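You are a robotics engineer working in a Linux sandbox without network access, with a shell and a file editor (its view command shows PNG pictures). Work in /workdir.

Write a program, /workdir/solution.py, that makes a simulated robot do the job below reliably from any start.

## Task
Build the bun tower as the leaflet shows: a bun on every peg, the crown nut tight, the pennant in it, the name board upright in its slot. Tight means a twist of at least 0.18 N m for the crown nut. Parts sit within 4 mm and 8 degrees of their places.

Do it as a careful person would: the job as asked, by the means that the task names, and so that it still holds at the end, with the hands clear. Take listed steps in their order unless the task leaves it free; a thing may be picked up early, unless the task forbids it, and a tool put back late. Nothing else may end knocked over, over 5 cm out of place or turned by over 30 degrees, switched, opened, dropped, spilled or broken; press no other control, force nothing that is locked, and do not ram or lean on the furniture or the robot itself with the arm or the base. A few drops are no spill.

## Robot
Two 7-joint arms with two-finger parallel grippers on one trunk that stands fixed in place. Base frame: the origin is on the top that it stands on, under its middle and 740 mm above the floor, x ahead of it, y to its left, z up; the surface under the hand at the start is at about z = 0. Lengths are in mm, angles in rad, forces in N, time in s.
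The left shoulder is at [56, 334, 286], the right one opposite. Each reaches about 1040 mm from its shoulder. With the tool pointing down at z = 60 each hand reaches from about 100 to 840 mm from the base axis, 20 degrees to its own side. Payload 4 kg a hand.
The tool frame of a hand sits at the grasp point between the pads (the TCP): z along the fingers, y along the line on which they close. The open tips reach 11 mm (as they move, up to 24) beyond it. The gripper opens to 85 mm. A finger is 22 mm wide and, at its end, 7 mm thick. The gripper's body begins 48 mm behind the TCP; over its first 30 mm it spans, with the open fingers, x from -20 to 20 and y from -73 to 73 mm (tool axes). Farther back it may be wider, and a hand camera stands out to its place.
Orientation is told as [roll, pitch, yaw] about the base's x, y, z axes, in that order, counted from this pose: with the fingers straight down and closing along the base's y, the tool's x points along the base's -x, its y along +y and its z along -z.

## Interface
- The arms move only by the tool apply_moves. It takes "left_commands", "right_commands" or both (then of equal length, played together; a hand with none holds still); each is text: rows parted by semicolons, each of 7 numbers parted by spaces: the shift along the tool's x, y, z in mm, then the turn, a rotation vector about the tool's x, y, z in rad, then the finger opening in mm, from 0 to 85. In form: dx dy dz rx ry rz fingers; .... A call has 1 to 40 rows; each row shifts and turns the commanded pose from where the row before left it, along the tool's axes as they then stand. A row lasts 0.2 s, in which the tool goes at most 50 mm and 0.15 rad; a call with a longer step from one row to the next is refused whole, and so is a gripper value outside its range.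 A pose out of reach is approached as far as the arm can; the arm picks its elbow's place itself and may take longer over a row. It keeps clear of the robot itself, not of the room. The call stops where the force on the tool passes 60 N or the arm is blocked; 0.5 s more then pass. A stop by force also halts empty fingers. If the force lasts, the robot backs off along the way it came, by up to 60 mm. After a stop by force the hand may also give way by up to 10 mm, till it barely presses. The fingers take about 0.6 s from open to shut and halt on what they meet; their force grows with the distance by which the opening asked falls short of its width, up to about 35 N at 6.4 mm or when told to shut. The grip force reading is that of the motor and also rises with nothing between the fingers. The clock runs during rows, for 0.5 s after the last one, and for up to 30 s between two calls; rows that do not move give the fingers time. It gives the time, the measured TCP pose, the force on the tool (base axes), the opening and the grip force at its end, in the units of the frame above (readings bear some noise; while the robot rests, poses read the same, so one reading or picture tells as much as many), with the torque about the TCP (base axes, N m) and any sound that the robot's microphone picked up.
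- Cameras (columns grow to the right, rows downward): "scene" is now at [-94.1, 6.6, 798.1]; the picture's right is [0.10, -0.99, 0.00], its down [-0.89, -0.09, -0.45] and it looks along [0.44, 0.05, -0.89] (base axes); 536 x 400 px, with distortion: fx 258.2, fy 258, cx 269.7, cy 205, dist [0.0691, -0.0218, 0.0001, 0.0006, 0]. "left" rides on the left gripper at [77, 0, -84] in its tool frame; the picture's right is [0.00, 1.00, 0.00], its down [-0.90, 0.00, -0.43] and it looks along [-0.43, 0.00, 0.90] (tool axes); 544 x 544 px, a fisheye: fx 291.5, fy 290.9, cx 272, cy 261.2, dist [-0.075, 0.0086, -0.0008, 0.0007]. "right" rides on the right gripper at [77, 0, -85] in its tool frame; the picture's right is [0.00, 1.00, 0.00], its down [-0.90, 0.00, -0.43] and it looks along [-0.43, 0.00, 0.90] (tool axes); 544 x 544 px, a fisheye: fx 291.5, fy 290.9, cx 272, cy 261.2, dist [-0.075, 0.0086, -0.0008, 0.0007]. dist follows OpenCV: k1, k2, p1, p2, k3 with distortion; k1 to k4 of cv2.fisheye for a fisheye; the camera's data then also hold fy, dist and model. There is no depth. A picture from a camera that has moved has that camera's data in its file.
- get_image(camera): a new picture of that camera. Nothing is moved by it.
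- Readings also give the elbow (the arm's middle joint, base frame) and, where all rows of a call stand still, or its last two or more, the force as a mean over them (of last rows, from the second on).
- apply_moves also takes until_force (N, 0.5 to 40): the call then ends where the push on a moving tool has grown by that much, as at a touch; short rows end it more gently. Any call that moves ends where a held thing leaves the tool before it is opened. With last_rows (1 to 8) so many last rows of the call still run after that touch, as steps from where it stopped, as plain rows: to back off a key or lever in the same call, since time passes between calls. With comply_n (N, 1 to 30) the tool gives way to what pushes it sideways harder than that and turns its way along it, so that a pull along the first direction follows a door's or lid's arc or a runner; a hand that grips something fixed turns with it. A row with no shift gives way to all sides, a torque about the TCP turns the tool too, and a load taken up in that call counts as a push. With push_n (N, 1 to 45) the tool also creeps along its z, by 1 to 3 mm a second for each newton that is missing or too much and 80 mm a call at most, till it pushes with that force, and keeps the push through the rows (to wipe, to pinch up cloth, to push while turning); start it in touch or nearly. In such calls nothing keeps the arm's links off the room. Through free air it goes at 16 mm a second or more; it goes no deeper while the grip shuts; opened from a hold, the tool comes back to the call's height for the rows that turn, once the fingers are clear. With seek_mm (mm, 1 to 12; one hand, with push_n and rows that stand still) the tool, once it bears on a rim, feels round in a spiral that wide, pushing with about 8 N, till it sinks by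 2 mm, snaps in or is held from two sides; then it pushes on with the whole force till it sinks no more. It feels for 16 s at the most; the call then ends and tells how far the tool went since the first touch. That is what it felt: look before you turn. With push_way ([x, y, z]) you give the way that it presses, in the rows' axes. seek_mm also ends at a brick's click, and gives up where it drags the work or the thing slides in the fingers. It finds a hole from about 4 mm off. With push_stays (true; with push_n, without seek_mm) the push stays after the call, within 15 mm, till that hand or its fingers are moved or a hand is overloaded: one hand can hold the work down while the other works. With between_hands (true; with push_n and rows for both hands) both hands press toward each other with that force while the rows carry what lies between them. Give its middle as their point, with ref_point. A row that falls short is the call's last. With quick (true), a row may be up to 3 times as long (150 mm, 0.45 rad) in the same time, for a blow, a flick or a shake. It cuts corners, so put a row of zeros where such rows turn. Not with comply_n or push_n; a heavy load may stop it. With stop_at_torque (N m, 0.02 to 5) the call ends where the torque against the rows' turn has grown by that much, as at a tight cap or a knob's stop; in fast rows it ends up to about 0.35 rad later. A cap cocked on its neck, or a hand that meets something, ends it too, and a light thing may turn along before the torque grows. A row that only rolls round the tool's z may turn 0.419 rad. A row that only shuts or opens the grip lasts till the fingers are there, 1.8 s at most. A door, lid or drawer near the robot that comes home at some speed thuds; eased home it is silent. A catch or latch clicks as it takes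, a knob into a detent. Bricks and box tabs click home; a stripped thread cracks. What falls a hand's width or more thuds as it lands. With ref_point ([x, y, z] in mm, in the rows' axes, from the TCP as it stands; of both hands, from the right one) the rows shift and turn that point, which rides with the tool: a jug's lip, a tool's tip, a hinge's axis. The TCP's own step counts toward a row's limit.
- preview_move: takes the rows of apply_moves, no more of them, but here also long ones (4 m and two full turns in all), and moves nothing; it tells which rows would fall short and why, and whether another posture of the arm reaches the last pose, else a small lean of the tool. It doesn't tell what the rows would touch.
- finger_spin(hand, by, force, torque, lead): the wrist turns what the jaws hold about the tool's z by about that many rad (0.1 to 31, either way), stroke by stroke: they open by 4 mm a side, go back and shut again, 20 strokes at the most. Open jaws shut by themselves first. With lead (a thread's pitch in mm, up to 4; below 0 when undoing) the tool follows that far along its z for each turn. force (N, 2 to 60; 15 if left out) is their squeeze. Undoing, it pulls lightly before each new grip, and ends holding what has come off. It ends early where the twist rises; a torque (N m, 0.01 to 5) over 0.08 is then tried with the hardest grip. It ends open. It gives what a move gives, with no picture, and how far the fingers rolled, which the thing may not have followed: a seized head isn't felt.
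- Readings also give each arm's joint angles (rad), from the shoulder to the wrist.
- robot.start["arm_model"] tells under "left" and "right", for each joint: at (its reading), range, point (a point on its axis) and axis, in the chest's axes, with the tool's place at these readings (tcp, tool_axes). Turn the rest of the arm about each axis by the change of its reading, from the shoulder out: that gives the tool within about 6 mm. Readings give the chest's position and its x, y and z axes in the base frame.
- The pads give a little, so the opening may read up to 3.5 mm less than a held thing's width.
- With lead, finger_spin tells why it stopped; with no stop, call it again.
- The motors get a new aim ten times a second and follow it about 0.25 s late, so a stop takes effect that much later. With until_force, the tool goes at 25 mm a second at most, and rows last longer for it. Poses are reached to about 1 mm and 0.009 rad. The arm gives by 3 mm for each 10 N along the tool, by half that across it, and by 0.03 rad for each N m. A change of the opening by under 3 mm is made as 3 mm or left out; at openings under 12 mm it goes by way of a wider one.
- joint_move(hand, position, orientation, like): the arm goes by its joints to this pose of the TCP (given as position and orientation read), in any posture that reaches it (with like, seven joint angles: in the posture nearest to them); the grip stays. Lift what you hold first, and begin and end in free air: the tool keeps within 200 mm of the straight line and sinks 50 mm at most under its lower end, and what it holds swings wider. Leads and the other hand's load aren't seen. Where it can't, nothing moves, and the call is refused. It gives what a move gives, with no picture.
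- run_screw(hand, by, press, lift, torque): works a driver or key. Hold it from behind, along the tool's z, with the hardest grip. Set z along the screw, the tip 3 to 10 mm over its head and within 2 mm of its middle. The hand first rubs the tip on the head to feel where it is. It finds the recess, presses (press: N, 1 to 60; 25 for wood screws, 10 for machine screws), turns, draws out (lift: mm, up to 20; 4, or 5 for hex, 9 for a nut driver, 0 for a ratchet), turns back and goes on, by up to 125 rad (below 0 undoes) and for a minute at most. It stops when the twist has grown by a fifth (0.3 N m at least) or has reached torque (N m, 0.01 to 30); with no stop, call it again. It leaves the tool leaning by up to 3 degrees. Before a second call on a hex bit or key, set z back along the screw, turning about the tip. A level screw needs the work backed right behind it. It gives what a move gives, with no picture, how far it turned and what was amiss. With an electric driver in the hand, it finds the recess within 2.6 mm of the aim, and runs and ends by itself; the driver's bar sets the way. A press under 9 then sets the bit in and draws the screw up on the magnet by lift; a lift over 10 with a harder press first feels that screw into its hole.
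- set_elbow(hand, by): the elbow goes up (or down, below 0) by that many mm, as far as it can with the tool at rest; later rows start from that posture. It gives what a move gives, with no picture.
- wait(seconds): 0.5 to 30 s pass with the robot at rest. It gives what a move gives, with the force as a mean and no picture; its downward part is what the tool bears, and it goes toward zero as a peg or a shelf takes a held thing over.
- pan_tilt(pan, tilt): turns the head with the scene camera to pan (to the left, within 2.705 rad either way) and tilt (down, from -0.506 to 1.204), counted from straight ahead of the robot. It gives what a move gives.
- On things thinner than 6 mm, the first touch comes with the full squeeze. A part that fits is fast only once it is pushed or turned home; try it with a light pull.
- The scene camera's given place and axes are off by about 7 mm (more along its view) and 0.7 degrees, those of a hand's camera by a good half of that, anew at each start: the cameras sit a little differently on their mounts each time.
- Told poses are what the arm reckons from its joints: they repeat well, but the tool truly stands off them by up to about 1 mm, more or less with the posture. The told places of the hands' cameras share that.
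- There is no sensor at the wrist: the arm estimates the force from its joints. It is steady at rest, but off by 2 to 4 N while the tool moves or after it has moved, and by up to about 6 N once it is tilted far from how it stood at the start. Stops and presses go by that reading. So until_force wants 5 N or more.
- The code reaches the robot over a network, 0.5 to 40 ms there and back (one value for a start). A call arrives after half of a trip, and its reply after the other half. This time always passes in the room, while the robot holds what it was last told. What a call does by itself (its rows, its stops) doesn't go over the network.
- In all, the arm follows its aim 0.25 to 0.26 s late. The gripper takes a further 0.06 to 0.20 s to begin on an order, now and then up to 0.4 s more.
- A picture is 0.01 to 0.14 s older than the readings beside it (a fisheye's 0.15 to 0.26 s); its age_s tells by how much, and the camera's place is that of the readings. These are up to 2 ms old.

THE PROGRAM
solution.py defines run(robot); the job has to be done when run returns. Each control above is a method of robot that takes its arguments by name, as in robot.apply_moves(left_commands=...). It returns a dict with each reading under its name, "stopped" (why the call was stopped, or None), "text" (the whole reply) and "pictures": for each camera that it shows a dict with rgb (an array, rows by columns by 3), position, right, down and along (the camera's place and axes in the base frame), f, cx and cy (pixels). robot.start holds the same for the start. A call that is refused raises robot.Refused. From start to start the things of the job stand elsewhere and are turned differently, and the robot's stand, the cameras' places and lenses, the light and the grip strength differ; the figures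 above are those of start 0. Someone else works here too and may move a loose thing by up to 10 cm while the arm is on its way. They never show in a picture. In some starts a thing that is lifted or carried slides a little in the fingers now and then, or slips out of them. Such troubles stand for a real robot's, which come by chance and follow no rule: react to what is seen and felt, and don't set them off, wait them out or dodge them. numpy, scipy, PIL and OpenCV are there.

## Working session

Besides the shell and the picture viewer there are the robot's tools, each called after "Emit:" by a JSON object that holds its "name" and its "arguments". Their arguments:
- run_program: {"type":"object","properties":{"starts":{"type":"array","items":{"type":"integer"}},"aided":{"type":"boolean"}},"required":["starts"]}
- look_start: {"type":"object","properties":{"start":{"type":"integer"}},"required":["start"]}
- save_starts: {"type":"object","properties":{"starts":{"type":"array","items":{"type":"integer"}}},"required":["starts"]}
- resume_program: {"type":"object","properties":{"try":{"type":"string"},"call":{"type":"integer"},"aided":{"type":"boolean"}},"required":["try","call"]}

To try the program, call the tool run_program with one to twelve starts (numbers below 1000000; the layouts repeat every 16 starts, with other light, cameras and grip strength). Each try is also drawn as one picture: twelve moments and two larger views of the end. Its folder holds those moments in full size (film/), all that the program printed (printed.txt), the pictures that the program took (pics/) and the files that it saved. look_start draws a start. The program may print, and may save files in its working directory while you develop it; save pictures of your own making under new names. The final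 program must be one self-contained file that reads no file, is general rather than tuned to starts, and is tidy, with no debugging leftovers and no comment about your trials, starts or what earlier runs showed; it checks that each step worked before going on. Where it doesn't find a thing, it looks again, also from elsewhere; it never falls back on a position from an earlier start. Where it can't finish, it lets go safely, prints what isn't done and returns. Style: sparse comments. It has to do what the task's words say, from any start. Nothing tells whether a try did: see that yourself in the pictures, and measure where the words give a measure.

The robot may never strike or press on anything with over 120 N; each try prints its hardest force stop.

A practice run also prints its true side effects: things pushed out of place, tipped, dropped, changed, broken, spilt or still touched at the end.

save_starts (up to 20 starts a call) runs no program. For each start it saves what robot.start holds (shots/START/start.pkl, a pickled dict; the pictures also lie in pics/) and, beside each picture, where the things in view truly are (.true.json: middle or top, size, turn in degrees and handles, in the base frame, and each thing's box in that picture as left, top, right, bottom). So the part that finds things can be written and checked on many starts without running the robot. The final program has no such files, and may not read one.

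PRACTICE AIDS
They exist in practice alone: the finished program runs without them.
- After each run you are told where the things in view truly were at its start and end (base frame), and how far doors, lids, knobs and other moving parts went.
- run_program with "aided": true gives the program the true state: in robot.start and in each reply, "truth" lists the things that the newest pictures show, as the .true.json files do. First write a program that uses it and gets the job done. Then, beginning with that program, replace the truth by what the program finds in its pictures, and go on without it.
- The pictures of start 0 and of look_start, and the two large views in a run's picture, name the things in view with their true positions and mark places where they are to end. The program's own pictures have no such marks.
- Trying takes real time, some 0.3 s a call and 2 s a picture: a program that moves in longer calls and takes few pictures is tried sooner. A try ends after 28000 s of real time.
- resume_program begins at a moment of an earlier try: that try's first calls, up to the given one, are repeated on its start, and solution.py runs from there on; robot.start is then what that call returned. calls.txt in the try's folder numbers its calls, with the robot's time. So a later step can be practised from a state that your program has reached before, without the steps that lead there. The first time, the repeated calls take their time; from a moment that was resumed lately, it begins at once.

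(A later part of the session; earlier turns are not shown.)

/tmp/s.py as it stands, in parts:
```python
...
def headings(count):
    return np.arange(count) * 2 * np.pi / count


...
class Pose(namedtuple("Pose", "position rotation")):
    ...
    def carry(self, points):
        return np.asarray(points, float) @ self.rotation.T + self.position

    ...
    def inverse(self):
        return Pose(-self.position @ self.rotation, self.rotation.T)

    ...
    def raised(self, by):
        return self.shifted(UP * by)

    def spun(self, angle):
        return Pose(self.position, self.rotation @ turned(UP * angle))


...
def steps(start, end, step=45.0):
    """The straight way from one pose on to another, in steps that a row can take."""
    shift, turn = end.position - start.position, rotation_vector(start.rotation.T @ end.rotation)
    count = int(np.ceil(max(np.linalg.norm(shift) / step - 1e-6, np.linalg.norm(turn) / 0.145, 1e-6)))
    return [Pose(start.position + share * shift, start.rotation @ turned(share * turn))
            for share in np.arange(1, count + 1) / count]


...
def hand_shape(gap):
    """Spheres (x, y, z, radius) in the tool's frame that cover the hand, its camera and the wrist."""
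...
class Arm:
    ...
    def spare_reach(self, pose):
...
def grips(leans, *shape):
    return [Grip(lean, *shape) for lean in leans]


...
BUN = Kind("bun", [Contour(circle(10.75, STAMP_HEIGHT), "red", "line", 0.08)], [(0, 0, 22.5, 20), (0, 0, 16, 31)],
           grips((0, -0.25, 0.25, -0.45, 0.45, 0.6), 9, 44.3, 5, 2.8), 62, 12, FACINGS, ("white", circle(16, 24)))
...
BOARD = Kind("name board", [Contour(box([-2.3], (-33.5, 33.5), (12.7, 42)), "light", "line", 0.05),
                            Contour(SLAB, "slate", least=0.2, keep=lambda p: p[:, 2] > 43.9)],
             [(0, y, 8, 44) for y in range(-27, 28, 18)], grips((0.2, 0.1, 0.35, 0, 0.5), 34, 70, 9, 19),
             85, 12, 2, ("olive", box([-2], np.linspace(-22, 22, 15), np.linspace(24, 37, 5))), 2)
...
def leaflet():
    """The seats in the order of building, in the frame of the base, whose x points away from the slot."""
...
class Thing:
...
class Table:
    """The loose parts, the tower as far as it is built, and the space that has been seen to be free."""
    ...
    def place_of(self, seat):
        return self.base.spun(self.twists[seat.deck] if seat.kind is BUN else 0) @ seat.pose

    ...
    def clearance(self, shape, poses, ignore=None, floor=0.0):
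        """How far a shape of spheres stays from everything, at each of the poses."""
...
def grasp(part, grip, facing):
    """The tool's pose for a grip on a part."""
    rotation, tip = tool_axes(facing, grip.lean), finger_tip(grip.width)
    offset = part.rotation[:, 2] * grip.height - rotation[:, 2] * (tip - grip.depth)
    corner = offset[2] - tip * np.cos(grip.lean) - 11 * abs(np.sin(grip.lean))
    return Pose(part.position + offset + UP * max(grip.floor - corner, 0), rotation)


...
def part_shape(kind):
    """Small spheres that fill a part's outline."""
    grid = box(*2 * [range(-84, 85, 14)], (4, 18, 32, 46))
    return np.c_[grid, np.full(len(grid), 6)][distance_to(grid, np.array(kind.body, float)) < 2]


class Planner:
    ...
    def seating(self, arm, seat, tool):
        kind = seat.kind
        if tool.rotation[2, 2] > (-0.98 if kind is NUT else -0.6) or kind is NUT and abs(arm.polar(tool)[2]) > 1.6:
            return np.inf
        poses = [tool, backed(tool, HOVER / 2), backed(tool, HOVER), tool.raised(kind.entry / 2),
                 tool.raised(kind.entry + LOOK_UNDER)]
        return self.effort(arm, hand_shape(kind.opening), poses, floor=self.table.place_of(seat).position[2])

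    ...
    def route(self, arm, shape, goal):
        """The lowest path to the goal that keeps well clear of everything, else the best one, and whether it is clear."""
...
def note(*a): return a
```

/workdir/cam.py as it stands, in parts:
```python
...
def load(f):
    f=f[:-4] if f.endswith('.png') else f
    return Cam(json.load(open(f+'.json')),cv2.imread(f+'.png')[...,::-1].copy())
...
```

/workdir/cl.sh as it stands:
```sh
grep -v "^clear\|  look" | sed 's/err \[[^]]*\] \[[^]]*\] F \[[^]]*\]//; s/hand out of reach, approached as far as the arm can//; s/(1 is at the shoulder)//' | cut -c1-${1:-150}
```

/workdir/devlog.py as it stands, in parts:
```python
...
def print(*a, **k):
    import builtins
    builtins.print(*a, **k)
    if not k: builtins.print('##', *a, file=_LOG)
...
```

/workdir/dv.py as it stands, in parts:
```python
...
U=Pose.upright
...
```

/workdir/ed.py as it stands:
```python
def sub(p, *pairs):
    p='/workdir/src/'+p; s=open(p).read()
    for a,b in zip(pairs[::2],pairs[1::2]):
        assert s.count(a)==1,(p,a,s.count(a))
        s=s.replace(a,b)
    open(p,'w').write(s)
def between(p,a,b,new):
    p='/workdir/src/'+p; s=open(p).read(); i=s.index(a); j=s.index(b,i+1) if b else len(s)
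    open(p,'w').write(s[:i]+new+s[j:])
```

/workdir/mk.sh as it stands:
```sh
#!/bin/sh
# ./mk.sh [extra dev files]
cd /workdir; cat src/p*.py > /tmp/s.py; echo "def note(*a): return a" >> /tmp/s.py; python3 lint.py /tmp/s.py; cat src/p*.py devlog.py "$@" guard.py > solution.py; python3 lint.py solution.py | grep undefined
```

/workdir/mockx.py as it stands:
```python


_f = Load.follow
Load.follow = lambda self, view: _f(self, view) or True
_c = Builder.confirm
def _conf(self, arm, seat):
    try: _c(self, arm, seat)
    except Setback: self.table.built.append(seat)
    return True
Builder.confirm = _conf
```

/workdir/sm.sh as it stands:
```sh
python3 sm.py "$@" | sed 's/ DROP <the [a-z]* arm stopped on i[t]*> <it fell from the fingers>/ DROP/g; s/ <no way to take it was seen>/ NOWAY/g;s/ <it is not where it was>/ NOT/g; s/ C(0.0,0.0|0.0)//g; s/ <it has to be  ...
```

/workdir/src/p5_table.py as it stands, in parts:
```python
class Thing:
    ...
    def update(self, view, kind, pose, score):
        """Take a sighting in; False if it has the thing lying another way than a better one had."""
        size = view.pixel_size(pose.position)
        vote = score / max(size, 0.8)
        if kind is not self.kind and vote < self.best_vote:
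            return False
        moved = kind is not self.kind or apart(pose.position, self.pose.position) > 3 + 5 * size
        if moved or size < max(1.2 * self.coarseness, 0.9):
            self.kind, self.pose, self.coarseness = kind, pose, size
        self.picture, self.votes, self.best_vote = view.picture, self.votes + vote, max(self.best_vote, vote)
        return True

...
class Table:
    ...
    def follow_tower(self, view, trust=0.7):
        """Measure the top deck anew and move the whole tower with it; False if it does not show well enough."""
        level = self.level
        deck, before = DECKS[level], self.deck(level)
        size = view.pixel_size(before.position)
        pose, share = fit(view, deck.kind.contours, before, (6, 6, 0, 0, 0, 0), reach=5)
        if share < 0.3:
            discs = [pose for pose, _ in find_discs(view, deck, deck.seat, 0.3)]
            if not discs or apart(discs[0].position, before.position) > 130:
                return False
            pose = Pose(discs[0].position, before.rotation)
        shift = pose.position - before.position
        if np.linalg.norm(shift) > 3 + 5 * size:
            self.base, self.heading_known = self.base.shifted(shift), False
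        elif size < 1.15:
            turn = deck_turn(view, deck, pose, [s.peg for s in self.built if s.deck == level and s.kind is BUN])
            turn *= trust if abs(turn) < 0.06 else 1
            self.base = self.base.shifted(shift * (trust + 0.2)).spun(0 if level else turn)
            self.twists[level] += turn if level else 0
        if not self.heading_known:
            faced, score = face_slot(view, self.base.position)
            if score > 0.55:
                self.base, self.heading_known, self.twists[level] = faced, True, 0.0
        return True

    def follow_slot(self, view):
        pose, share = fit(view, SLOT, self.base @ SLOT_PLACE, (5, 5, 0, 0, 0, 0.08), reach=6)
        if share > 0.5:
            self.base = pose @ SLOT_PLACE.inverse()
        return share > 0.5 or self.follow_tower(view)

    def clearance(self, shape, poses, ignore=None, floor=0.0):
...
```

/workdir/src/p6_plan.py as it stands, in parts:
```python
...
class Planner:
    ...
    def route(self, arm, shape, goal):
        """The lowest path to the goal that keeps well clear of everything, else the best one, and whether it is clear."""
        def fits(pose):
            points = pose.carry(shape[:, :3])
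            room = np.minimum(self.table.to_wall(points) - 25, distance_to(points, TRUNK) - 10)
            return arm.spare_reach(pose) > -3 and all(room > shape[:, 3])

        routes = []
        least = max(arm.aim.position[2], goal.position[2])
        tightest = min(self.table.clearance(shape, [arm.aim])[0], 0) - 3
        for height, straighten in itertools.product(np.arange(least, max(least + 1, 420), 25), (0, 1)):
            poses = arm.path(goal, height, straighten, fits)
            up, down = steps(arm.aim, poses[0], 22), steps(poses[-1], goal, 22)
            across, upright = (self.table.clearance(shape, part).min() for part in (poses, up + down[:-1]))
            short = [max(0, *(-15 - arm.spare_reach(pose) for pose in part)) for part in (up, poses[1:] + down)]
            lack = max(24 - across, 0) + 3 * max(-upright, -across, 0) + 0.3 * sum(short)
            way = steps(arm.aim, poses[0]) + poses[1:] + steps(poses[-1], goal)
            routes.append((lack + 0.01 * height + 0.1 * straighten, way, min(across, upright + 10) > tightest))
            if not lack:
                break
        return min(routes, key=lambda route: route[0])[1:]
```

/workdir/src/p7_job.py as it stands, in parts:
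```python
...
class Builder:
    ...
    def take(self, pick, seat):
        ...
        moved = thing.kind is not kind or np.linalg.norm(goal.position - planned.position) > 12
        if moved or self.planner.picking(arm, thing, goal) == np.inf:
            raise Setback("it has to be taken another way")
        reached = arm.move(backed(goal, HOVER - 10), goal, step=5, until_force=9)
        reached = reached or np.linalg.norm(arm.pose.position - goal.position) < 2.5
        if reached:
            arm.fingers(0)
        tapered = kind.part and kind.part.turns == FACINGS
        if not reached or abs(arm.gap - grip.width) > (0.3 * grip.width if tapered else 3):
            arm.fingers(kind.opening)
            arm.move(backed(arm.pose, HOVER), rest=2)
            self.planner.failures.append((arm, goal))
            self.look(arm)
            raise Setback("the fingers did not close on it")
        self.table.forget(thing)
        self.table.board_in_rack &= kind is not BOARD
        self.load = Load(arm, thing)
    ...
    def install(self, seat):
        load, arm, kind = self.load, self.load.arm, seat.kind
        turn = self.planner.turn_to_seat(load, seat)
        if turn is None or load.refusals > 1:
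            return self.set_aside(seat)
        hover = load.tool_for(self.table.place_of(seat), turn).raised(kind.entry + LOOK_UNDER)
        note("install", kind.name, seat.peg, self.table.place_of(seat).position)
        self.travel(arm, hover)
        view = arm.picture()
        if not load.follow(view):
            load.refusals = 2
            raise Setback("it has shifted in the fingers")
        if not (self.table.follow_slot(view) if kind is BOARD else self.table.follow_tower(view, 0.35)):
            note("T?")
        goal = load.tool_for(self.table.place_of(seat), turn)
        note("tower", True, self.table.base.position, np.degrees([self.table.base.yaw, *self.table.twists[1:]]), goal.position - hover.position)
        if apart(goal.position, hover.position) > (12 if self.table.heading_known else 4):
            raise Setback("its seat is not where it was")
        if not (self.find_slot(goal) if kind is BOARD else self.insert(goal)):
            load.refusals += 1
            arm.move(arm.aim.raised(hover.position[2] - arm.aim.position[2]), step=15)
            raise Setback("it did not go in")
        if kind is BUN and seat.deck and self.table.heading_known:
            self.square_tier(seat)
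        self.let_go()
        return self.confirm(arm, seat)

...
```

```bash
cd /workdir && python3 - <<'E'
from ed import *
sub('p7_job.py','(0.3 * grip.width if tapered else 3)','(9.5 if tapered else 3)',
'''        if not (self.table.follow_slot(view) if kind is BOARD else self.table.follow_tower(view, 0.35)):
            note("T?")
''','''        if kind is not BOARD or not self.table.follow_slot(view):
            self.table.follow_tower(view, 0.35)
''')
sub('p5_table.py','''        return share > 0.5 or self.follow_tower(view)
''','''        return share > 0.5
''','''        """Measure the top deck anew and move the whole tower with it; False if it does not show well enough."""''',
'''        """Measure the top deck anew, if it shows well enough, and move the whole tower with it."""''',
'''                return False
            pose = Pose(discs''','''                return
            pose = Pose(discs''','''faced, True, 0.0
        return True
''','''faced, True, 0.0
''')
sub('p6_plan.py','lack + 0.01 * height','lack + 0.03 * height')
E
grep -h -A9 "take bun.*FALLEN" keep/0*/log.txt | grep -o " g [1-4][0-9]\.[0-9]" | cut -c4-5 | sort | uniq -c | tr '\n' ' '
cat > final.sh <<'E'
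#!/bin/sh
cd /workdir; cat src/p*.py | grep -v '^ *note(' > final.py; python3 lint.py final.py; grep -c "note" final.py
E
chmod +x final.sh; ./final.sh; python3 -m pyflakes final.py 2>&1 | head -3; grep -n "NOT\|not where" keep/034_start74/log.txt | head -2; n=$(grep -n "not where" keep/034_start74/log.txt | head -1 | cut -d: -f1); sed -n "$((n-7)),$((n+3))p" keep/034_start74/log.txt | sh cl.sh 100; grep "take bun" keep/034_start74/log.txt | tail -3
```

```text
      2 42       4 43      16 44       5 45       4 46       1 47 unused globals []
long lines [] lines 1673
0
python3.13: No module named pyflakes
357:## bun: it is not where it was
confirm 1.0 True
take bun [150.8 289.7   0. ] right 0.45 -0.26 2.5 
  517 l [148.4 842.4 350. ]  g 62.0 q -0.3 1.6 0.9  
  528 r [187.3 279.9  90.2]  g 62.0 q 0.4 1.3 -1.0  
## bun: it is not where it was
  540 r [  99.6 -888.6  290. ]  g 85.2 q 0.5 1.5 1.8  
take bun [451.8 335.7   0. ] left 0 0.0 0.6 
take bun [150.8 289.7   0. ] right 0.45 -0.26 2.5 
take bun [119.6 246.4   0. ] right 0.45 -0.79 2.5 
```

```bash
cd /workdir && ./mk.sh mockx.py && python3 mock.py 032_start54 120 2>&1 | tail -4; ./mk.sh
```

```text
unused globals []
long lines [] lines 1688
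unused globals []
long lines [] lines 1688
```

Emit:
{"name": "run_program", "arguments": {"starts": [54,64,66,68,71,73]}}

```text
start 54: the program ran to its end; ended at 936 s after 311 calls; force stops 0; side effects: none; picture: runs/035_start54/film.png
truly, at the start (base frame, mm): bun tower base middle [382.0, -3.0, 92.0], turned -95.0 degrees; wide tower tier middle [167.0, -204.0, 26.0], turned -93.0 degrees; small tower tier middle [323.0, -404.0, 26.0], turned 153.0 degrees; model bun middle [145.0, -36.0, 16.0], turned -17.0 degrees; model bun middle [222.0, 87.0, 16.0], turned 8.0 degrees; model bun middle [309.0, 336.0, 16.0], turned -120.0 degrees; model bun middle [386.0, 154.0, 16.0], turned 103.0 degrees; model bun middle [302.0, -150.0, 16.0], turned -175.0 degrees; model bun middle [215.0, 258.0, 16.0], turned 52.0 degrees; model bun middle [336.0, 256.0, 16.0], turned 3.0 degrees; model bun middle [329.0, 453.0, 16.0], turned -58.0 degrees; model bun middle [490.0, 141.0, 16.0], turned -80.0 degrees; model bun middle [486.0, 224.0, 16.0], turned 4.0 degrees; model bun middle [194.0, 404.0, 16.0], turned 39.0 degrees; model bun middle [572.0, 298.0, 16.0], turned -174.0 degrees; pennant middle [475.0, -282.0, 43.0], turned -11.0 degrees
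truly, at the end (base frame, mm): bun tower base middle [382.0, -6.0, 92.0], turned -95.0 degrees; wide tower tier middle [393.0, -8.0, 96.0], turned -6.0 degrees; small tower tier middle [392.0, -8.0, 148.0], turned -95.0 degrees; model bun middle [433.0, 24.0, 92.0], turned 36.0 degrees; model bun middle [338.0, -40.0, 40.0], turned -42.0 degrees; model bun middle [432.0, -12.0, 144.0], turned 112.0 degrees; model bun middle [456.0, -13.0, 40.0], turned 127.0 degrees; model bun middle [418.0, 51.0, 40.0], turned 179.0 degrees; model bun middle [353.0, -40.0, 92.0], turned 46.0 degrees; model bun middle [361.0, 32.0, 92.0], turned 58.0 degrees; model bun middle [370.0, -41.0, 144.0], turned -108.0 degrees; model bun middle [345.0, 35.0, 40.0], turned 170.0 degrees; model bun middle [406.0, -69.0, 40.0], turned -77.0 degrees; model bun middle [376.0, 28.0, 144.0], turned -122.0 degrees; model bun middle [425.0, -48.0, 92.0], turned 132.0 degrees; pennant middle [391.0, -30.0, 224.0], turned -94.0 degrees
The bun tower is built.

start 64: the program ran to its end; ended at 1074 s after 374 calls; force stops 0; side effects: none; picture: runs/035_start64/film.png
truly, at the start (base frame, mm): bun tower base middle [384.0, -12.0, 92.0], turned -85.0 degrees; wide tower tier middle [315.0, -244.0, 26.0], turned -62.0 degrees; small tower tier middle [580.0, -403.0, 26.0], turned 44.0 degrees; model bun middle [341.0, 328.0, 16.0], turned -162.0 degrees; model bun middle [217.0, 109.0, 16.0], turned -27.0 degrees; model bun middle [265.0, 371.0, 16.0], turned -176.0 degrees; model bun middle [337.0, 140.0, 16.0], turned 77.0 degrees; model bun middle [195.0, 417.0, 16.0], turned 80.0 degrees; model bun middle [455.0, 193.0, 16.0], turned -79.0 degrees; model bun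 middle [339.0, 252.0, 16.0], turned -21.0 degrees; model bun middle [219.0, 287.0, 16.0], turned -28.0 degrees; model bun middle [216.0, -65.0, 16.0], turned 177.0 degrees; model bun middle [433.0, 272.0, 16.0], turned -22.0 degrees; model bun middle [570.0, 419.0, 16.0], turned 172.0 degrees; model bun middle [536.0, 237.0, 16.0], turned -3.0 degrees; pennant middle [494.0, -254.0, 43.0], turned 4.0 degrees
truly, at the end (base frame, mm): bun tower base middle [384.0, -12.0, 92.0], turned -85.0 degrees; wide tower tier middle [395.0, -11.0, 96.0], turned 96.0 degrees; small tower tier middle [395.0, -11.0, 148.0], turned -83.0 degrees; model bun middle [363.0, -51.0, 92.0], turned 131.0 degrees; model bun middle [346.0, -53.0, 40.0], turned -64.0 degrees; model bun middle [435.0, -7.0, 144.0], turned -155.0 degrees; model bun middle [458.0, -5.0, 40.0], turned 82.0 degrees; model bun middle [379.0, -48.0, 144.0], turned -45.0 degrees; model bun middle [340.0, 22.0, 40.0], turned 136.0 degrees; model bun middle [420.0, -70.0, 40.0], turned -106.0 degrees; model bun middle [435.0, -43.0, 92.0], turned -23.0 degrees; model bun middle [409.0, 51.0, 40.0], turned 134.0 degrees; model bun middle [355.0, 21.0, 92.0], turned -74.0 degrees; model bun middle [371.0, 21.0, 144.0], turned 103.0 degrees; model bun middle [427.0, 29.0, 92.0], turned -13.0 degrees; pennant middle [396.0, -34.0, 223.0], turned -85.0 degrees
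bun: the left arm stopped on its way
bun: it fell from the fingers
small tier: it did not come up
small tier: it fell from the fingers
The bun tower is built.

start 66: the program ran to its end; ended at 942 s after 330 calls; force stops 0; side effects: none; picture: runs/035_start66/film.png
truly, at the start (base frame, mm): bun tower base middle [317.0, -116.0, 92.0], turned -88.0 degrees; wide tower tier middle [334.0, -316.0, 26.0], turned -81.0 degrees; small tower tier middle [328.0, -490.0, 26.0], turned -98.0 degrees; model bun middle [301.0, 243.0, 16.0], turned 177.0 degrees; model bun middle [262.0, 104.0, 16.0], turned 84.0 degrees; model bun middle [400.0, 333.0, 16.0], turned -91.0 degrees; model bun middle [211.0, 294.0, 16.0], turned -25.0 degrees; model bun middle [463.0, 35.0, 16.0], turned -2.0 degrees; model bun middle [582.0, 252.0, 16.0], turned 159.0 degrees; model bun middle [119.0, 169.0, 16.0], turned -100.0 degrees; model bun middle [390.0, 238.0, 16.0], turned -85.0 degrees; model bun middle [452.0, 115.0, 16.0], turned 25.0 degrees; model bun middle [186.0, 33.0, 16.0], turned -51.0 degrees; model bun middle [365.0, 119.0, 16.0], turned 42.0 degrees; model bun middle [322.0, 344.0, 16.0], turned -87.0 degrees; pennant middle [500.0, -345.0, 43.0], turned 10.0 degrees
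truly, at the end (base frame, mm): bun tower base middle [317.0, -117.0, 92.0], turned -88.0 degrees; wide tower tier middle [327.0, -116.0, 96.0], turned 3.0 degrees; small tower tier middle [327.0, -116.0, 148.0], turned -88.0 degrees; model bun middle [289.0, -81.0, 92.0], turned -135.0 degrees; model bun middle [274.0, -81.0, 40.0], turned -65.0 degrees; model bun middle [305.0, -83.0, 144.0], turned -178.0 degrees; model bun middle [364.0, -151.0, 92.0], turned -38.0 degrees; model bun middle [391.0, -114.0, 40.0], turned 31.0 degrees; model bun middle [366.0, -115.0, 144.0], turned 176.0 degrees; model bun middle [361.0, -78.0, 92.0], turned 114.0 degrees; model bun middle [292.0, -154.0, 92.0], turned -113.0 degrees; model bun middle [349.0, -176.0, 40.0], turned 11.0 degrees; model bun middle [344.0, -55.0, 40.0], turned -3.0 degrees; model bun middle [277.0, -156.0, 40.0], turned -45.0 degrees; model bun middle [308.0, -152.0, 144.0], turned 34.0 degrees; pennant middle [327.0, -139.0, 223.0], turned -90.0 degrees
The bun tower is built.

start 68: the program ran to its end; ended at 985 s after 336 calls; force stops 0; side effects: none; picture: runs/035_start68/film.png
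truly, at the start (base frame, mm): bun tower base middle [369.0, -50.0, 92.0], turned -85.0 degrees; wide tower tier middle [249.0, -285.0, 26.0], turned -22.0 degrees; small tower tier middle [552.0, -391.0, 26.0], turned 27.0 degrees; model bun middle [406.0, 220.0, 16.0], turned -6.0 degrees; model bun middle [328.0, 301.0, 16.0], turned -150.0 degrees; model bun middle [271.0, 390.0, 16.0], turned -106.0 degrees; model bun middle [310.0, 207.0, 16.0], turned -175.0 degrees; model bun middle [164.0, -48.0, 16.0], turned 175.0 degrees; model bun middle [168.0, 53.0, 16.0], turned 177.0 degrees; model bun middle [455.0, 128.0, 16.0], turned -35.0 degrees; model bun middle [498.0, 245.0, 16.0], turned 87.0 degrees; model bun middle [319.0, 104.0, 16.0], turned 144.0 degrees; model bun middle [186.0, 175.0, 16.0], turned -176.0 degrees; model bun middle [631.0, 280.0, 16.0], turned -71.0 degrees; model bun middle [166.0, 256.0, 16.0], turned -101.0 degrees; pennant middle [552.0, -278.0, 43.0], turned 3.0 degrees
truly, at the end (base frame, mm): bun tower base middle [369.0, -50.0, 92.0], turned -85.0 degrees; wide tower tier middle [380.0, -49.0, 96.0], turned 96.0 degrees; small tower tier middle [380.0, -49.0, 148.0], turned 35.0 degrees; model bun middle [412.0, -10.0, 92.0], turned 11.0 degrees; model bun middle [419.0, -81.0, 92.0], turned 129.0 degrees; model bun middle [364.0, -85.0, 144.0], turned -134.0 degrees; model bun middle [405.0, -108.0, 40.0], turned 161.0 degrees; model bun middle [324.0, -16.0, 40.0], turned 179.0 degrees; model bun middle [331.0, -91.0, 40.0], turned 157.0 degrees; model bun middle [348.0, -89.0, 92.0], turned -10.0 degrees; model bun middle [443.0, -43.0, 40.0], turned 147.0 degrees; model bun middle [340.0, -17.0, 92.0], turned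 -169.0 degrees; model bun middle [358.0, -17.0, 144.0], turned -79.0 degrees; model bun middle [421.0, -46.0, 144.0], turned -47.0 degrees; pennant middle [382.0, -72.0, 223.0], turned -85.0 degrees; name board middle [275.0, -58.0, 30.0], turned -85.0 degrees
The bun tower is built.

start 71: the program ran to its end; ended at 1377 s after 486 calls; force stops 0; side effects: none; picture: runs/035_start71/film.png
truly, at the start (base frame, mm): bun tower base middle [293.0, -106.0, 92.0], turned -78.0 degrees; wide tower tier middle [355.0, -315.0, 26.0], turned -78.0 degrees; small tower tier middle [447.0, -476.0, 26.0], turned -87.0 degrees; model bun middle [476.0, -158.0, 16.0], turned -142.0 degrees; model bun middle [280.0, 78.0, 16.0], turned -169.0 degrees; model bun middle [201.0, 53.0, 16.0], turned -16.0 degrees; model bun middle [243.0, 235.0, 16.0], turned -13.0 degrees; model bun middle [531.0, 217.0, 16.0], turned -123.0 degrees; model bun middle [109.0, 21.0, 16.0], turned -96.0 degrees; model bun middle [437.0, 30.0, 16.0], turned 162.0 degrees; model bun middle [52.0, 195.0, 16.0], turned 75.0 degrees; model bun middle [312.0, 156.0, 16.0], turned 18.0 degrees; model bun middle [463.0, 321.0, 16.0], turned -178.0 degrees; model bun middle [188.0, 350.0, 16.0], turned 124.0 degrees; model bun middle [361.0, 46.0, 16.0], turned 11.0 degrees; pennant middle [523.0, -325.0, 43.0], turned 3.0 degrees
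truly, at the end (base frame, mm): bun tower base middle [293.0, -106.0, 92.0], turned -79.0 degrees; wide tower tier middle [303.0, -104.0, 96.0], turned 12.0 degrees; small tower tier middle [303.0, -103.0, 148.0], turned -79.0 degrees; model bun middle [310.0, -41.0, 40.0], turned -130.0 degrees; model bun middle [244.0, -77.0, 40.0], turned 68.0 degrees; model bun middle [260.0, -152.0, 40.0], turned -95.0 degrees; model bun middle [275.0, -148.0, 92.0], turned -76.0 degrees; model bun middle [347.0, -132.0, 92.0], turned -157.0 degrees; model bun middle [331.0, -61.0, 92.0], turned -99.0 degrees; model bun middle [335.0, -160.0, 40.0], turned 145.0 degrees; model bun middle [290.0, -141.0, 144.0], turned 29.0 degrees; model bun middle [260.0, -77.0, 92.0], turned -1.0 degrees; model bun middle [343.0, -95.0, 144.0], turned -139.0 degrees; model bun middle [276.0, -73.0, 144.0], turned -46.0 degrees; model bun middle [366.0, -91.0, 40.0], turned 37.0 degrees; pennant middle [307.0, -126.0, 223.0], turned -79.0 degrees
bun: the right arm stopped on its way
bun: it fell from the fingers
bun: it did not come up
bun: it fell from the fingers
name board: the left arm stopped on its way
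name board: it fell from the fingers
The bun tower is built.

start 73: the program ran to its end; ended at 1139 s after 387 calls; force stops 0; side effects: none; picture: runs/035_start73/film.png
truly, at the start (base frame, mm): bun tower base middle [374.0, -291.0, 92.0], turned -94.0 degrees; wide tower tier middle [83.0, -549.0, 26.0], turned 47.0 degrees; small tower tier middle [464.0, -673.0, 26.0], turned -155.0 degrees; model bun middle [174.0, -164.0, 16.0], turned 135.0 degrees; model bun middle [305.0, -106.0, 16.0], turned -2.0 degrees; model bun middle [120.0, 128.0, 16.0], turned -81.0 degrees; model bun middle [211.0, 116.0, 16.0], turned -117.0 degrees; model bun middle [348.0, 180.0, 16.0], turned -130.0 degrees; model bun middle [343.0, 33.0, 16.0], turned -164.0 degrees; model bun middle [434.0, -60.0, 16.0], turned -60.0 degrees; model bun middle [215.0, 194.0, 16.0], turned -162.0 degrees; model bun middle [580.0, 41.0, 16.0], turned -130.0 degrees; model bun middle [126.0, -44.0, 16.0], turned -26.0 degrees; model bun middle [213.0, -71.0, 16.0], turned 52.0 degrees; model bun middle [494.0, 87.0, 16.0], turned 66.0 degrees; pennant middle [369.0, -533.0, 43.0], turned -25.0 degrees
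truly, at the end (base frame, mm): bun tower base middle [374.0, -292.0, 92.0], turned -94.0 degrees; wide tower tier middle [385.0, -293.0, 96.0], turned 87.0 degrees; small tower tier middle [385.0, -293.0, 148.0], turned -95.0 degrees; model bun middle [408.0, -234.0, 40.0], turned 147.0 degrees; model bun middle [448.0, -297.0, 40.0], turned 30.0 degrees; model bun middle [425.0, -297.0, 144.0], turned 171.0 degrees; model bun middle [346.0, -327.0, 92.0], turned 177.0 degrees; model bun middle [419.0, -331.0, 92.0], turned 169.0 degrees; model bun middle [331.0, -327.0, 40.0], turned 131.0 degrees; model bun middle [362.0, -326.0, 144.0], turned 88.0 degrees; model bun middle [368.0, -257.0, 144.0], turned 28.0 degrees; model bun middle [401.0, -355.0, 40.0], turned -106.0 degrees; model bun middle [336.0, -252.0, 40.0], turned 17.0 degrees; model bun middle [351.0, -255.0, 92.0], turned 21.0 degrees; pennant middle [382.0, -314.0, 224.0], turned -96.0 degrees; name board middle [281.0, -285.0, 30.0], turned -94.0 degrees
bun: the fingers did not close on it
bun: the left arm stopped on its way
bun: it fell from the fingers
The bun tower is built.
```

```bash
cd /workdir && cp -r runs/035_* keep/; sh sm.sh runs/035_* | sed 's/ | bun:[lr][-0-9.]* \.\( |\)/\1/g;s/ | bun:[lr][-0-9.]* \.\( |\)/\1/g' | cut -c1-600; cat > ends.py <<'E'
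"""last hand picture of each run"""
import sys,glob,cv2,numpy as np
ims=[]
for d in sys.argv[1:]:
    f=max(glob.glob(d+'/pics/*t.png'),key=lambda f:int(f.split('/')[-1].split('_')[0]))
    im=np.ascontiguousarray(cv2.imread(f)[::-1,::-1][150:400,147:397]); im=np.uint8(255*(im/255.)**.7)
    cv2.putText(im,d.split('_')[-1],(3,14),0,.5,(0,255,255),1); ims.append(im)
while len(ims)%6 and len(ims)>6: ims.append(ims[0]*0)
cv2.imwrite('v/a.png',np.vstack([np.hstack(ims[i:i+6]) for i in range(0,len(ims),6)]))
E
python3 ends.py runs/034_* runs/035_*
```

```text
035_start54  | bun:l 8 . | bun:l 2 . | wid:r0.45 t0.4 . | bun:l . | sma:r t1.0 . | bun:r-0.45 H(-0.4,0.5,-1.3|0,-0,-0|1.0) . | bun:l0.6 CREEP H(-0.1,1.7,-2.0|32,10,0|0.63) . | cro:l . sp206 sp204 sp201 sp200 | pen:r0.25 . | nam:l0.35 . C(-2.5,-0.1|0.55) <## The bun tower is built.>
035_start64  | bun:l 8 . | bun:l -3 | bun:l <the left arm stopped on it> <it fell from the fingers> | bun:r-0.8F116 DOWN | wid:r0.45 t0.3 . | bun:r-0.25 . | sma:r0.25 <it did not come up> <it fell from the fingers> | sma:r0.45 t1.6 . | bun:l0.25 . q-3 | bun:l CREEP CREEP . | cro:l . sp206 sp203 sp200 sp201 | pen:r . | nam:l0.2 . <## The bun tower is built.>
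035_start66  | bun:l 7 . | bun:l 8 8 S . | wid:r0.45 t-0.3 . | bun:r-0.25 . | sma:r t4.2 . | cro:r0.5 DOWN | cro:l . sp205 sp202 sp200 sp200 | pen:r . . | nam:l0.35 . C(1.4,0.8|0.28) c0.41 <## The bun tower is built.>
035_start68  | bun:l H(-0.4,-0.1,5.6|-0,0,-0|0.79) 3 3 | bun:l 6 . | wid:r0.45 t-4.4 . | bun:r . | sma:r t-0.5 . | bun:r0.25 8 . | bun:r-0.25 . UNWIND | cro:r0.5 DOWN | cro:l . sp205 sp203 sp200 sp201 | pen:r H(0.1,2.0,-0.4|31,-1,40|0.62) . | nam:l0.2 . <## The bun tower is built.>
035_start71  | bun:l 7 . | bun:l 7 7 S . | wid:r0.45 H(0.2,0.3,0.3|0,-0,-0|0.45) t6.5 . | bun:r0.25 <the right arm stopped on i> <it fell from the fingers> | bun:l <it did not come up> <it fell from the fingers> | bun:l . . | sma:r t-4.6 . | bun:r0.45 7 . | bun:r-1.25F180 DOWN | cro:r0.5 DOWN | cro:l . sp205 sp204 sp202 | pen:r . | nam:l0.35 <the left arm stopped on it> <it fell from the fingers> | nam:lF89 DOWN-lying | nam:l-0.9F89 . . C(-5.5,-4.8|0.82) c0.44 <## The bun tower is built.>
035_start73  | bun:r MISS | bun:l <the left arm stopped on it> <it fell from the fingers> | bun:r . | wid:r0.45 H(-0.6,0.9,-0.4|21,8,-1|0.49) t-5.6 53 20 . | bun:l-0.25 CREEP CREEP . | bun:l . C(2.2,2.0|0.86) | bun:r H(0.3,-0.2,3.6|0,0,0|0.98) . q-2 | sma:r t-6.0 . | bun:r-1.25F179 DOWN | cro:r . sp204 sp203 sp201 | pen:r . . | nam:r0.2 DOWN | nam:l0.1 H(0.5,0.4,-5.2|0,-0,-0|0.98) . <## The bun tower is built.>
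```

View /workdir/v/a.png

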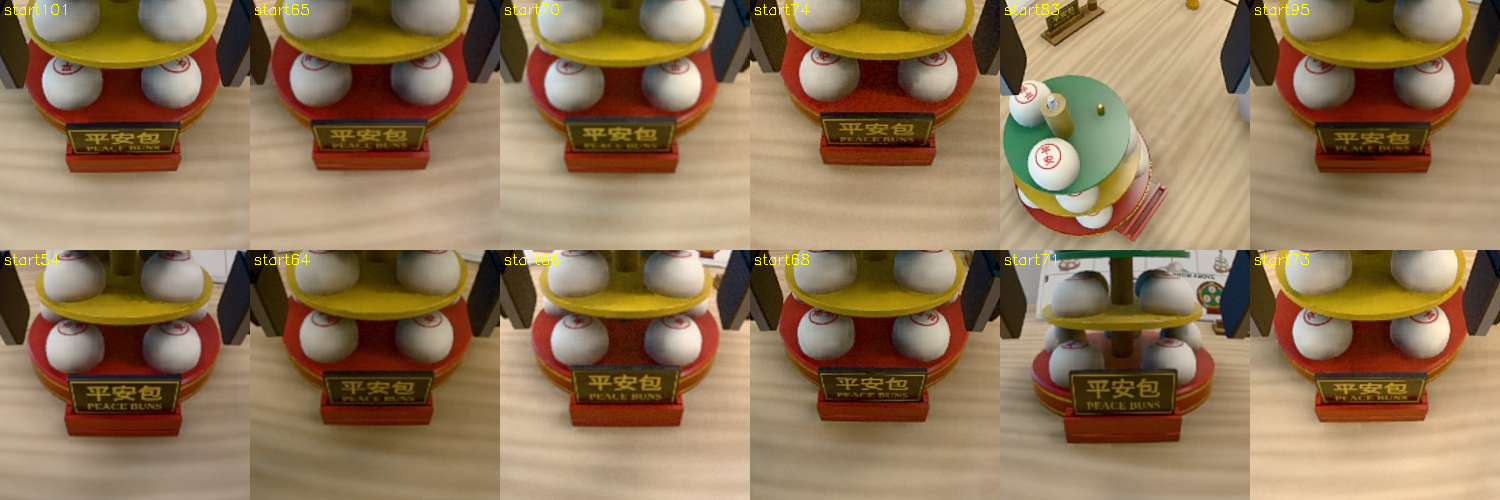

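```bash
cd /workdir && for r in 032 035; do grep "^tower" keep/${r}_start54/log.txt | sed 's/tower True //; s/  */ /g' | cut -d']' -f1,2 | tr '\n' ';'; echo; done; for s in 54 64 73; do grep -B3 -A1 CREEP keep/035_start$s/log.txt | grep -v "look\|^sits\|^confirm" | sed 's/\] \[[^]]*\] F/] F/' | cut -c1-140; echo; done
```

```text
[392.5 -5.5 0. ] [-5.3 0. 0. ;[393.4 -5.5 0. ] [-5.3 0. 0. ;[392.2 -7.1 0. ] [-5.5 0. 0. ;[393. -7.3 0. ] [-5.8 0. 0. ;[392.3 -7. 0. ] [-4.4 0. 0. ;[392.5 -7.1 0. ] [-5. 0. 0.;[391.7 -7.8 0. ] [-5. -0.2 0. ;[392. -7.2 0. ] [-5. -0.8 0. ;[392.3 -6.2 0. ] [-5. -0.4 0. ;[386.6 -46.8 0. ] [-5. -0.7 0. ;[385.3 -48.9 0. ] [-5. -5.5 0. ;[384.6 -50. 0. ] [-5. 1.2 0. ;[384.8 -50.4 0. ] [-13.1 1.2 0.3;[384.7 -50.4 0. ] [-13.1 1.2 0.5;[384.7 -50.9 0. ] [-13.1 1.2 -1.9;[384.4 -50.7 0. ] [-13.1 1.2 -0.1;[383.5 -49.4 0. ] [-13.1 1.2 -0.4;[384.8 -51.1 0. ] [-12.7 1.2 -0.3;
[392.7 -5.6 0. ] [-5.2 0. 0. ;[393.3 -5.5 0. ] [-5. 0. 0.;[392.8 -7. 0. ] [-5.2 0. 0. ;[392.8 -6.8 0. ] [-5.3 0. 0. ;[392.7 -6.6 0. ] [-5.1 0. 0. ;[392.9 -6.6 0. ] [-5.2 0. 0. ;[392.3 -6.8 0. ] [-5.2 -1.5 0. ;[393.1 -6. 0. ] [-5.2 0.8 0. ;[392.8 -6.1 0. ] [-5.2 -0. 0. ;[392.4 -6.2 0. ] [-5.2 -0.9 0. ;[392.8 -7.1 0. ] [-5.2 -0.7 0. ;[392.1 -6.8 0. ] [-5.2 -0.7 -1.2;[392.7 -6.4 0. ] [-5.2 -0.7 0.9;[393.2 -6.3 0. ] [-5.2 -0.7 0.5;[392.6 -7.1 0. ] [-5.2 -0.7 0.8;[392.5 -7.4 0. ] [-5.2 -0.7 0.2;[392.9 -7.7 0. ] [-5.4 -0.7 0. ;
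  570 l [330.5 445.3  27. ] err [-0.1 -0.4 -0.3] F [-0.8  1.2  0.6] g 45.9 q -0.5 1.0 -0.0  
  572 l [330.5 445.3  87. ] err [-0.5 -0.6  0.5] F [ 0.9  2.  -0.1] g 45.9 q -0.6 1.1 0.1  
install bun 2 [369.9 -39.3 128. ]
CREEP
  610 l [363.4 -49.  221.7] err [-1.7 -0.7 -1. ] F [-1.7  1.5 -0.7] g 45.6 q -0.5 1.7 0.7  

take bun [569.6 418.6   0. ] left 0 0.26 1.2 
CREEP
  684 l [569.6 418.6  95.7] err [-0.2  1.3 -0.1] F [ 1.3 -1.9  2.3] g 61.9 q -0.3 0.9 -0.3  
--
  690 l [569.4 419.8  25.3] err [-0.3  0.4  0.1] F [0.8 0.9 3.9] g 45.1 q -0.3 0.7 -0.3  
  692 l [569.4 419.8  85.3] err [0.9 0.4 1. ] F [ 0.5 -1.2  0.8] g 45.1 q -0.3 0.9 -0.3  
install bun 1 [370.5  20.5 128. ]
CREEP
  729 l [370.7  20.7 220.4] err [ 0.7  0.3 -0.2] F [-0.1 -0.7  0.4] g 45.1 q -0.7 1.1 -0.2  

take bun [581.   40.8   0. ] left -0.25 0.0 2.0 
clear
  395 r [ 148.4 -842.4  350. ] err [ 0.2 -1.5 -1.7] F [-0.5  0.2  0.2] g 48.0 q 0.2 1.6 1.1  
CREEP
  449 l [559.6  40.8  94.4] err [ 0.8  1.6 -4.3] F [-0.8  2.9  2.5] g 62.4 q -0.1 0.7 -0.9  
--
  454 l [576.   40.5  25.5] err [ 0.2  0.2 -0.5] F [0.4 1.9 0.8] g 45.6 q -0.1 0.6 -0.9  
  456 l [576.   40.5  85.5] err [ 0.2 -0.4  0. ] F [-0.9  1.2  0.3] g 45.6 q -0.2 0.7 -0.9  
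install bun 0 [ 423.8 -258.1   76. ]
CREEP
  488 l [ 424.6 -254.7  168. ] err [ 0.1 -0.7 -1.5] F [-0.2  0.5 -0.6] g 45.6 q -0.6 1.1 0.5  
```

```bash
cd /workdir && n=$(grep -n "^tower True \[386" keep/032_start54/log.txt | cut -d: -f1); sed -n "$((n-34)),$((n))p" keep/032_start54/log.txt | grep -v "^sits\|^clear" | sed 's/\] \[[^]]*\] F/] F/; s/look \(.\) \[[^]]*\]/look \1/' | cut -c1-120
```

```text
  366 l [240.2 231.3  90.2] err [-3.9 -0.3  0.3] F [-0.8  0.3  0.6] g 62.6 q -0.7 1.0 -0.4  
  look l  5
  370 l [220.2 253.4  27.2] err [ 0.3 -0.4  0.1] F [-1.4  1.   1.1] g 62.6 q -0.6 0.8 -0.5  
  372 l [220.2 253.4  27.2] err [ 0.3 -0.4  0.2] F [-1.4  1.1  1.1] g 45.2 q -0.6 0.8 -0.5  
  374 l [220.2 253.4  87.2] err [ 0.2 -0.4  0.4] F [-1.8 -1.8  1.9] g 45.2 q -0.7 0.9 -0.4  
install bun 2 [352.2 -39.3  76. ]
  378 l [349.3 -48.2 170.4] err [-2.4 -1.   0.7] F [-0.7  1.1  0. ] g 45.2 q -0.9 1.7 0.3  
in hand [0.3 0.2 0.1] [-0.  0. -0.] 0.61
tower True [392.3  -6.2   0. ] [-5.  -0.4  0. ] [  0.1  -0.  -67. ]
  380 l [349.4 -48.3 123.4] err [-0.3 -0.4  1. ] F [-1.   0.  -0.9] g 45.2 q -0.9 1.6 0.3  
  381 l [349.6 -47.8 121.4] err [-0.4 -0.9  0.7] F [-0.2  1.4  0.8] g 45.2 q -0.9 1.6 0.3  
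  384 l [349.6 -47.8  99.4] err [0.4 0.3 4.1] F [1.7 4.1 2.7] g 45.2 q -0.9 1.6 0.2  stopped in row 11 (left hand): TOUC
left 0.1
square 0.5
  385 l [350.  -47.5 103.5] err [-1.  -1.2  0.2] F [0.2 1.1 0.2] g 61.9 q -0.9 1.6 0.2  
  386 l [339.5 -75.9 166.6] err [-1.2 -1.3  0.4] F [-2.3  0.2 -0.6] g 61.9 q -0.9 1.7 0.3  
  look l  4
confirm 0.96 True
take bun [308.8 337.2   0. ] right -0.25 2.09 2.4 
  397 l [148.4 842.4 350. ] err [-0.7  0.4 -3.1] F [-0.9  0.6  2. ] g 61.9 q -0.3 1.6 0.9  
  408 r [319.5 318.7  94.4] err [ 4.4 -1.1 -3.6] F [ 0.7 -0.1  0.7] g 61.9 q 0.1 1.1 1.2  
  look r  4
  412 r [311.9 333.2  26.6] err [ 0.5 -0.4 -1.6] F [-0.1  0.2  0.9] g 61.9 q 0.1 1.0 1.1  
  413 r [312.2 332.9  25.5] err [ 1.1 -0.1  0. ] F [-0.4  1.   1.9] g 45.6 q 0.1 1.0 1.2  
  415 r [312.2 332.9  85.5] err [ 1.5 -0.   0. ] F [-0.3  0.2 -0.8] g 45.6 q 0.1 1.1 1.1  
install bun 3 [425.2 -46.5  76. ]
  419 r [423.3 -50.7 168.5] err [2.6 2.1 6.7] F [3.2 7.9 7.9] g 45.6 q 0.4 0.7 1.0  
in hand [-0.1  0.1 -0.4] [-0. -0. -0.] 1.0
tower True [386.6 -46.8   0. ] [-5.  -0.7  0. ] [ -5.7 -40.6 -67. ]
```

```bash
cd /workdir; n=$(grep -n "^tower True \[386" keep/032_start54/log.txt | cut -d: -f1); sed -n "$((n-3))p;$((n+1)),$((n+6))p" keep/032_start54/log.txt | cut -c1-130; grep -n "^[0-9]* 41[4-9]\.[0-9] s apply" keep/032_start54/calls.txt | cut -c1-200; cat > t45.py <<'E'
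from dv import *
import dv,sys
class Rb:
    start=pickle.load(open('/workdir/shots/0/start.pkl','rb'))
arms=[Arm(Rb,'left'),Arm(Rb,'right')]
seats=list(leaflet())
T=Table(); T.wall=(np.array([[1.,0,0]]),np.array([680.])); T.room=np.full(T.free.shape,500.)
P=Planner(T,arms); T.base=U((392.3,-6.2,0),np.radians(-5)); T.built=seats[:9]
a=arms[1]; th=Thing(BUN,U((312,333,0),0)); g=BUN.grips[1]
tool=grasp(th.pose,g,2.09); a.aim=a.pose=tool.raised(60); a.joints=[0,0,0,0,0,1,1.1]
hold=tool.inverse()@th.pose; part=part_shape(BUN); shape=np.vstack([hand_shape(45),np.c_[hold.carry(part[:,:3]),part[:,3]]])
for turn in headings(24):
    goal=(T.place_of(seats[9]).spun(turn)@hold.inverse()).raised(67)
    e=P.seating(a,seats[9],goal.raised(-67))
    if e<np.inf:
        way,clear=P.route(a,shape,goal); dense=[q for p0,p1 in zip([a.aim]+way,way) for q in steps(p0,p1,5)]
        print(round(goal.yaw,2),goal.position,round(e,1),len(way),max(p.position[2] for p in way).round(),clear,T.clearance(shape,way).min().round(),T.clearance(shape,dense).min().round(),round(min(a.spare_reach(p) for p in way)))
E
python3 t45.py
```

```text
clear
## bun: its seat is not where it was
  421 r [425.7 -48.8 174.5] err [0.2 0.2 0.6] [  5   1 -14] F [3.3 7.9 7.7] g 45.6 q 0.4 0.7 1.0  
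install bun 3 [419.5 -87.1  76. ]
clear
  424 r [418.7 -91.6 168.5] err [-3.6 -2.3 -5.4] [-1 -1 -2] F [-0.1  0.3  1.5] g 45.6 q 0.3 0.8 1.4  
in hand [-0.2  0.1 -0.6] [0. 0. 0.] 1.0
177:177 415.2 s apply_moves
178:178 419.3 s apply_moves
2.79 [429.6 -47.5 169.6] 2.0 13 170.0 True 26.0 23.0 29
3.05 [429.8 -46.4 169.6] 1.2 13 170.0 True 24.0 22.0 29
-2.97 [429.8 -45.3 169.6] 2.8 14 220.0 True 19.0 19.0 14
1.22 [424.3 -49.9 169.6] 1.4 17 245.0 True 19.0 19.0 5
1.48 [425.3 -50.2 169.6] 0.9 17 245.0 True 23.0 23.0 5
1.74 [426.4 -50.1 169.6] 1.8 16 220.0 True 23.0 23.0 14
```

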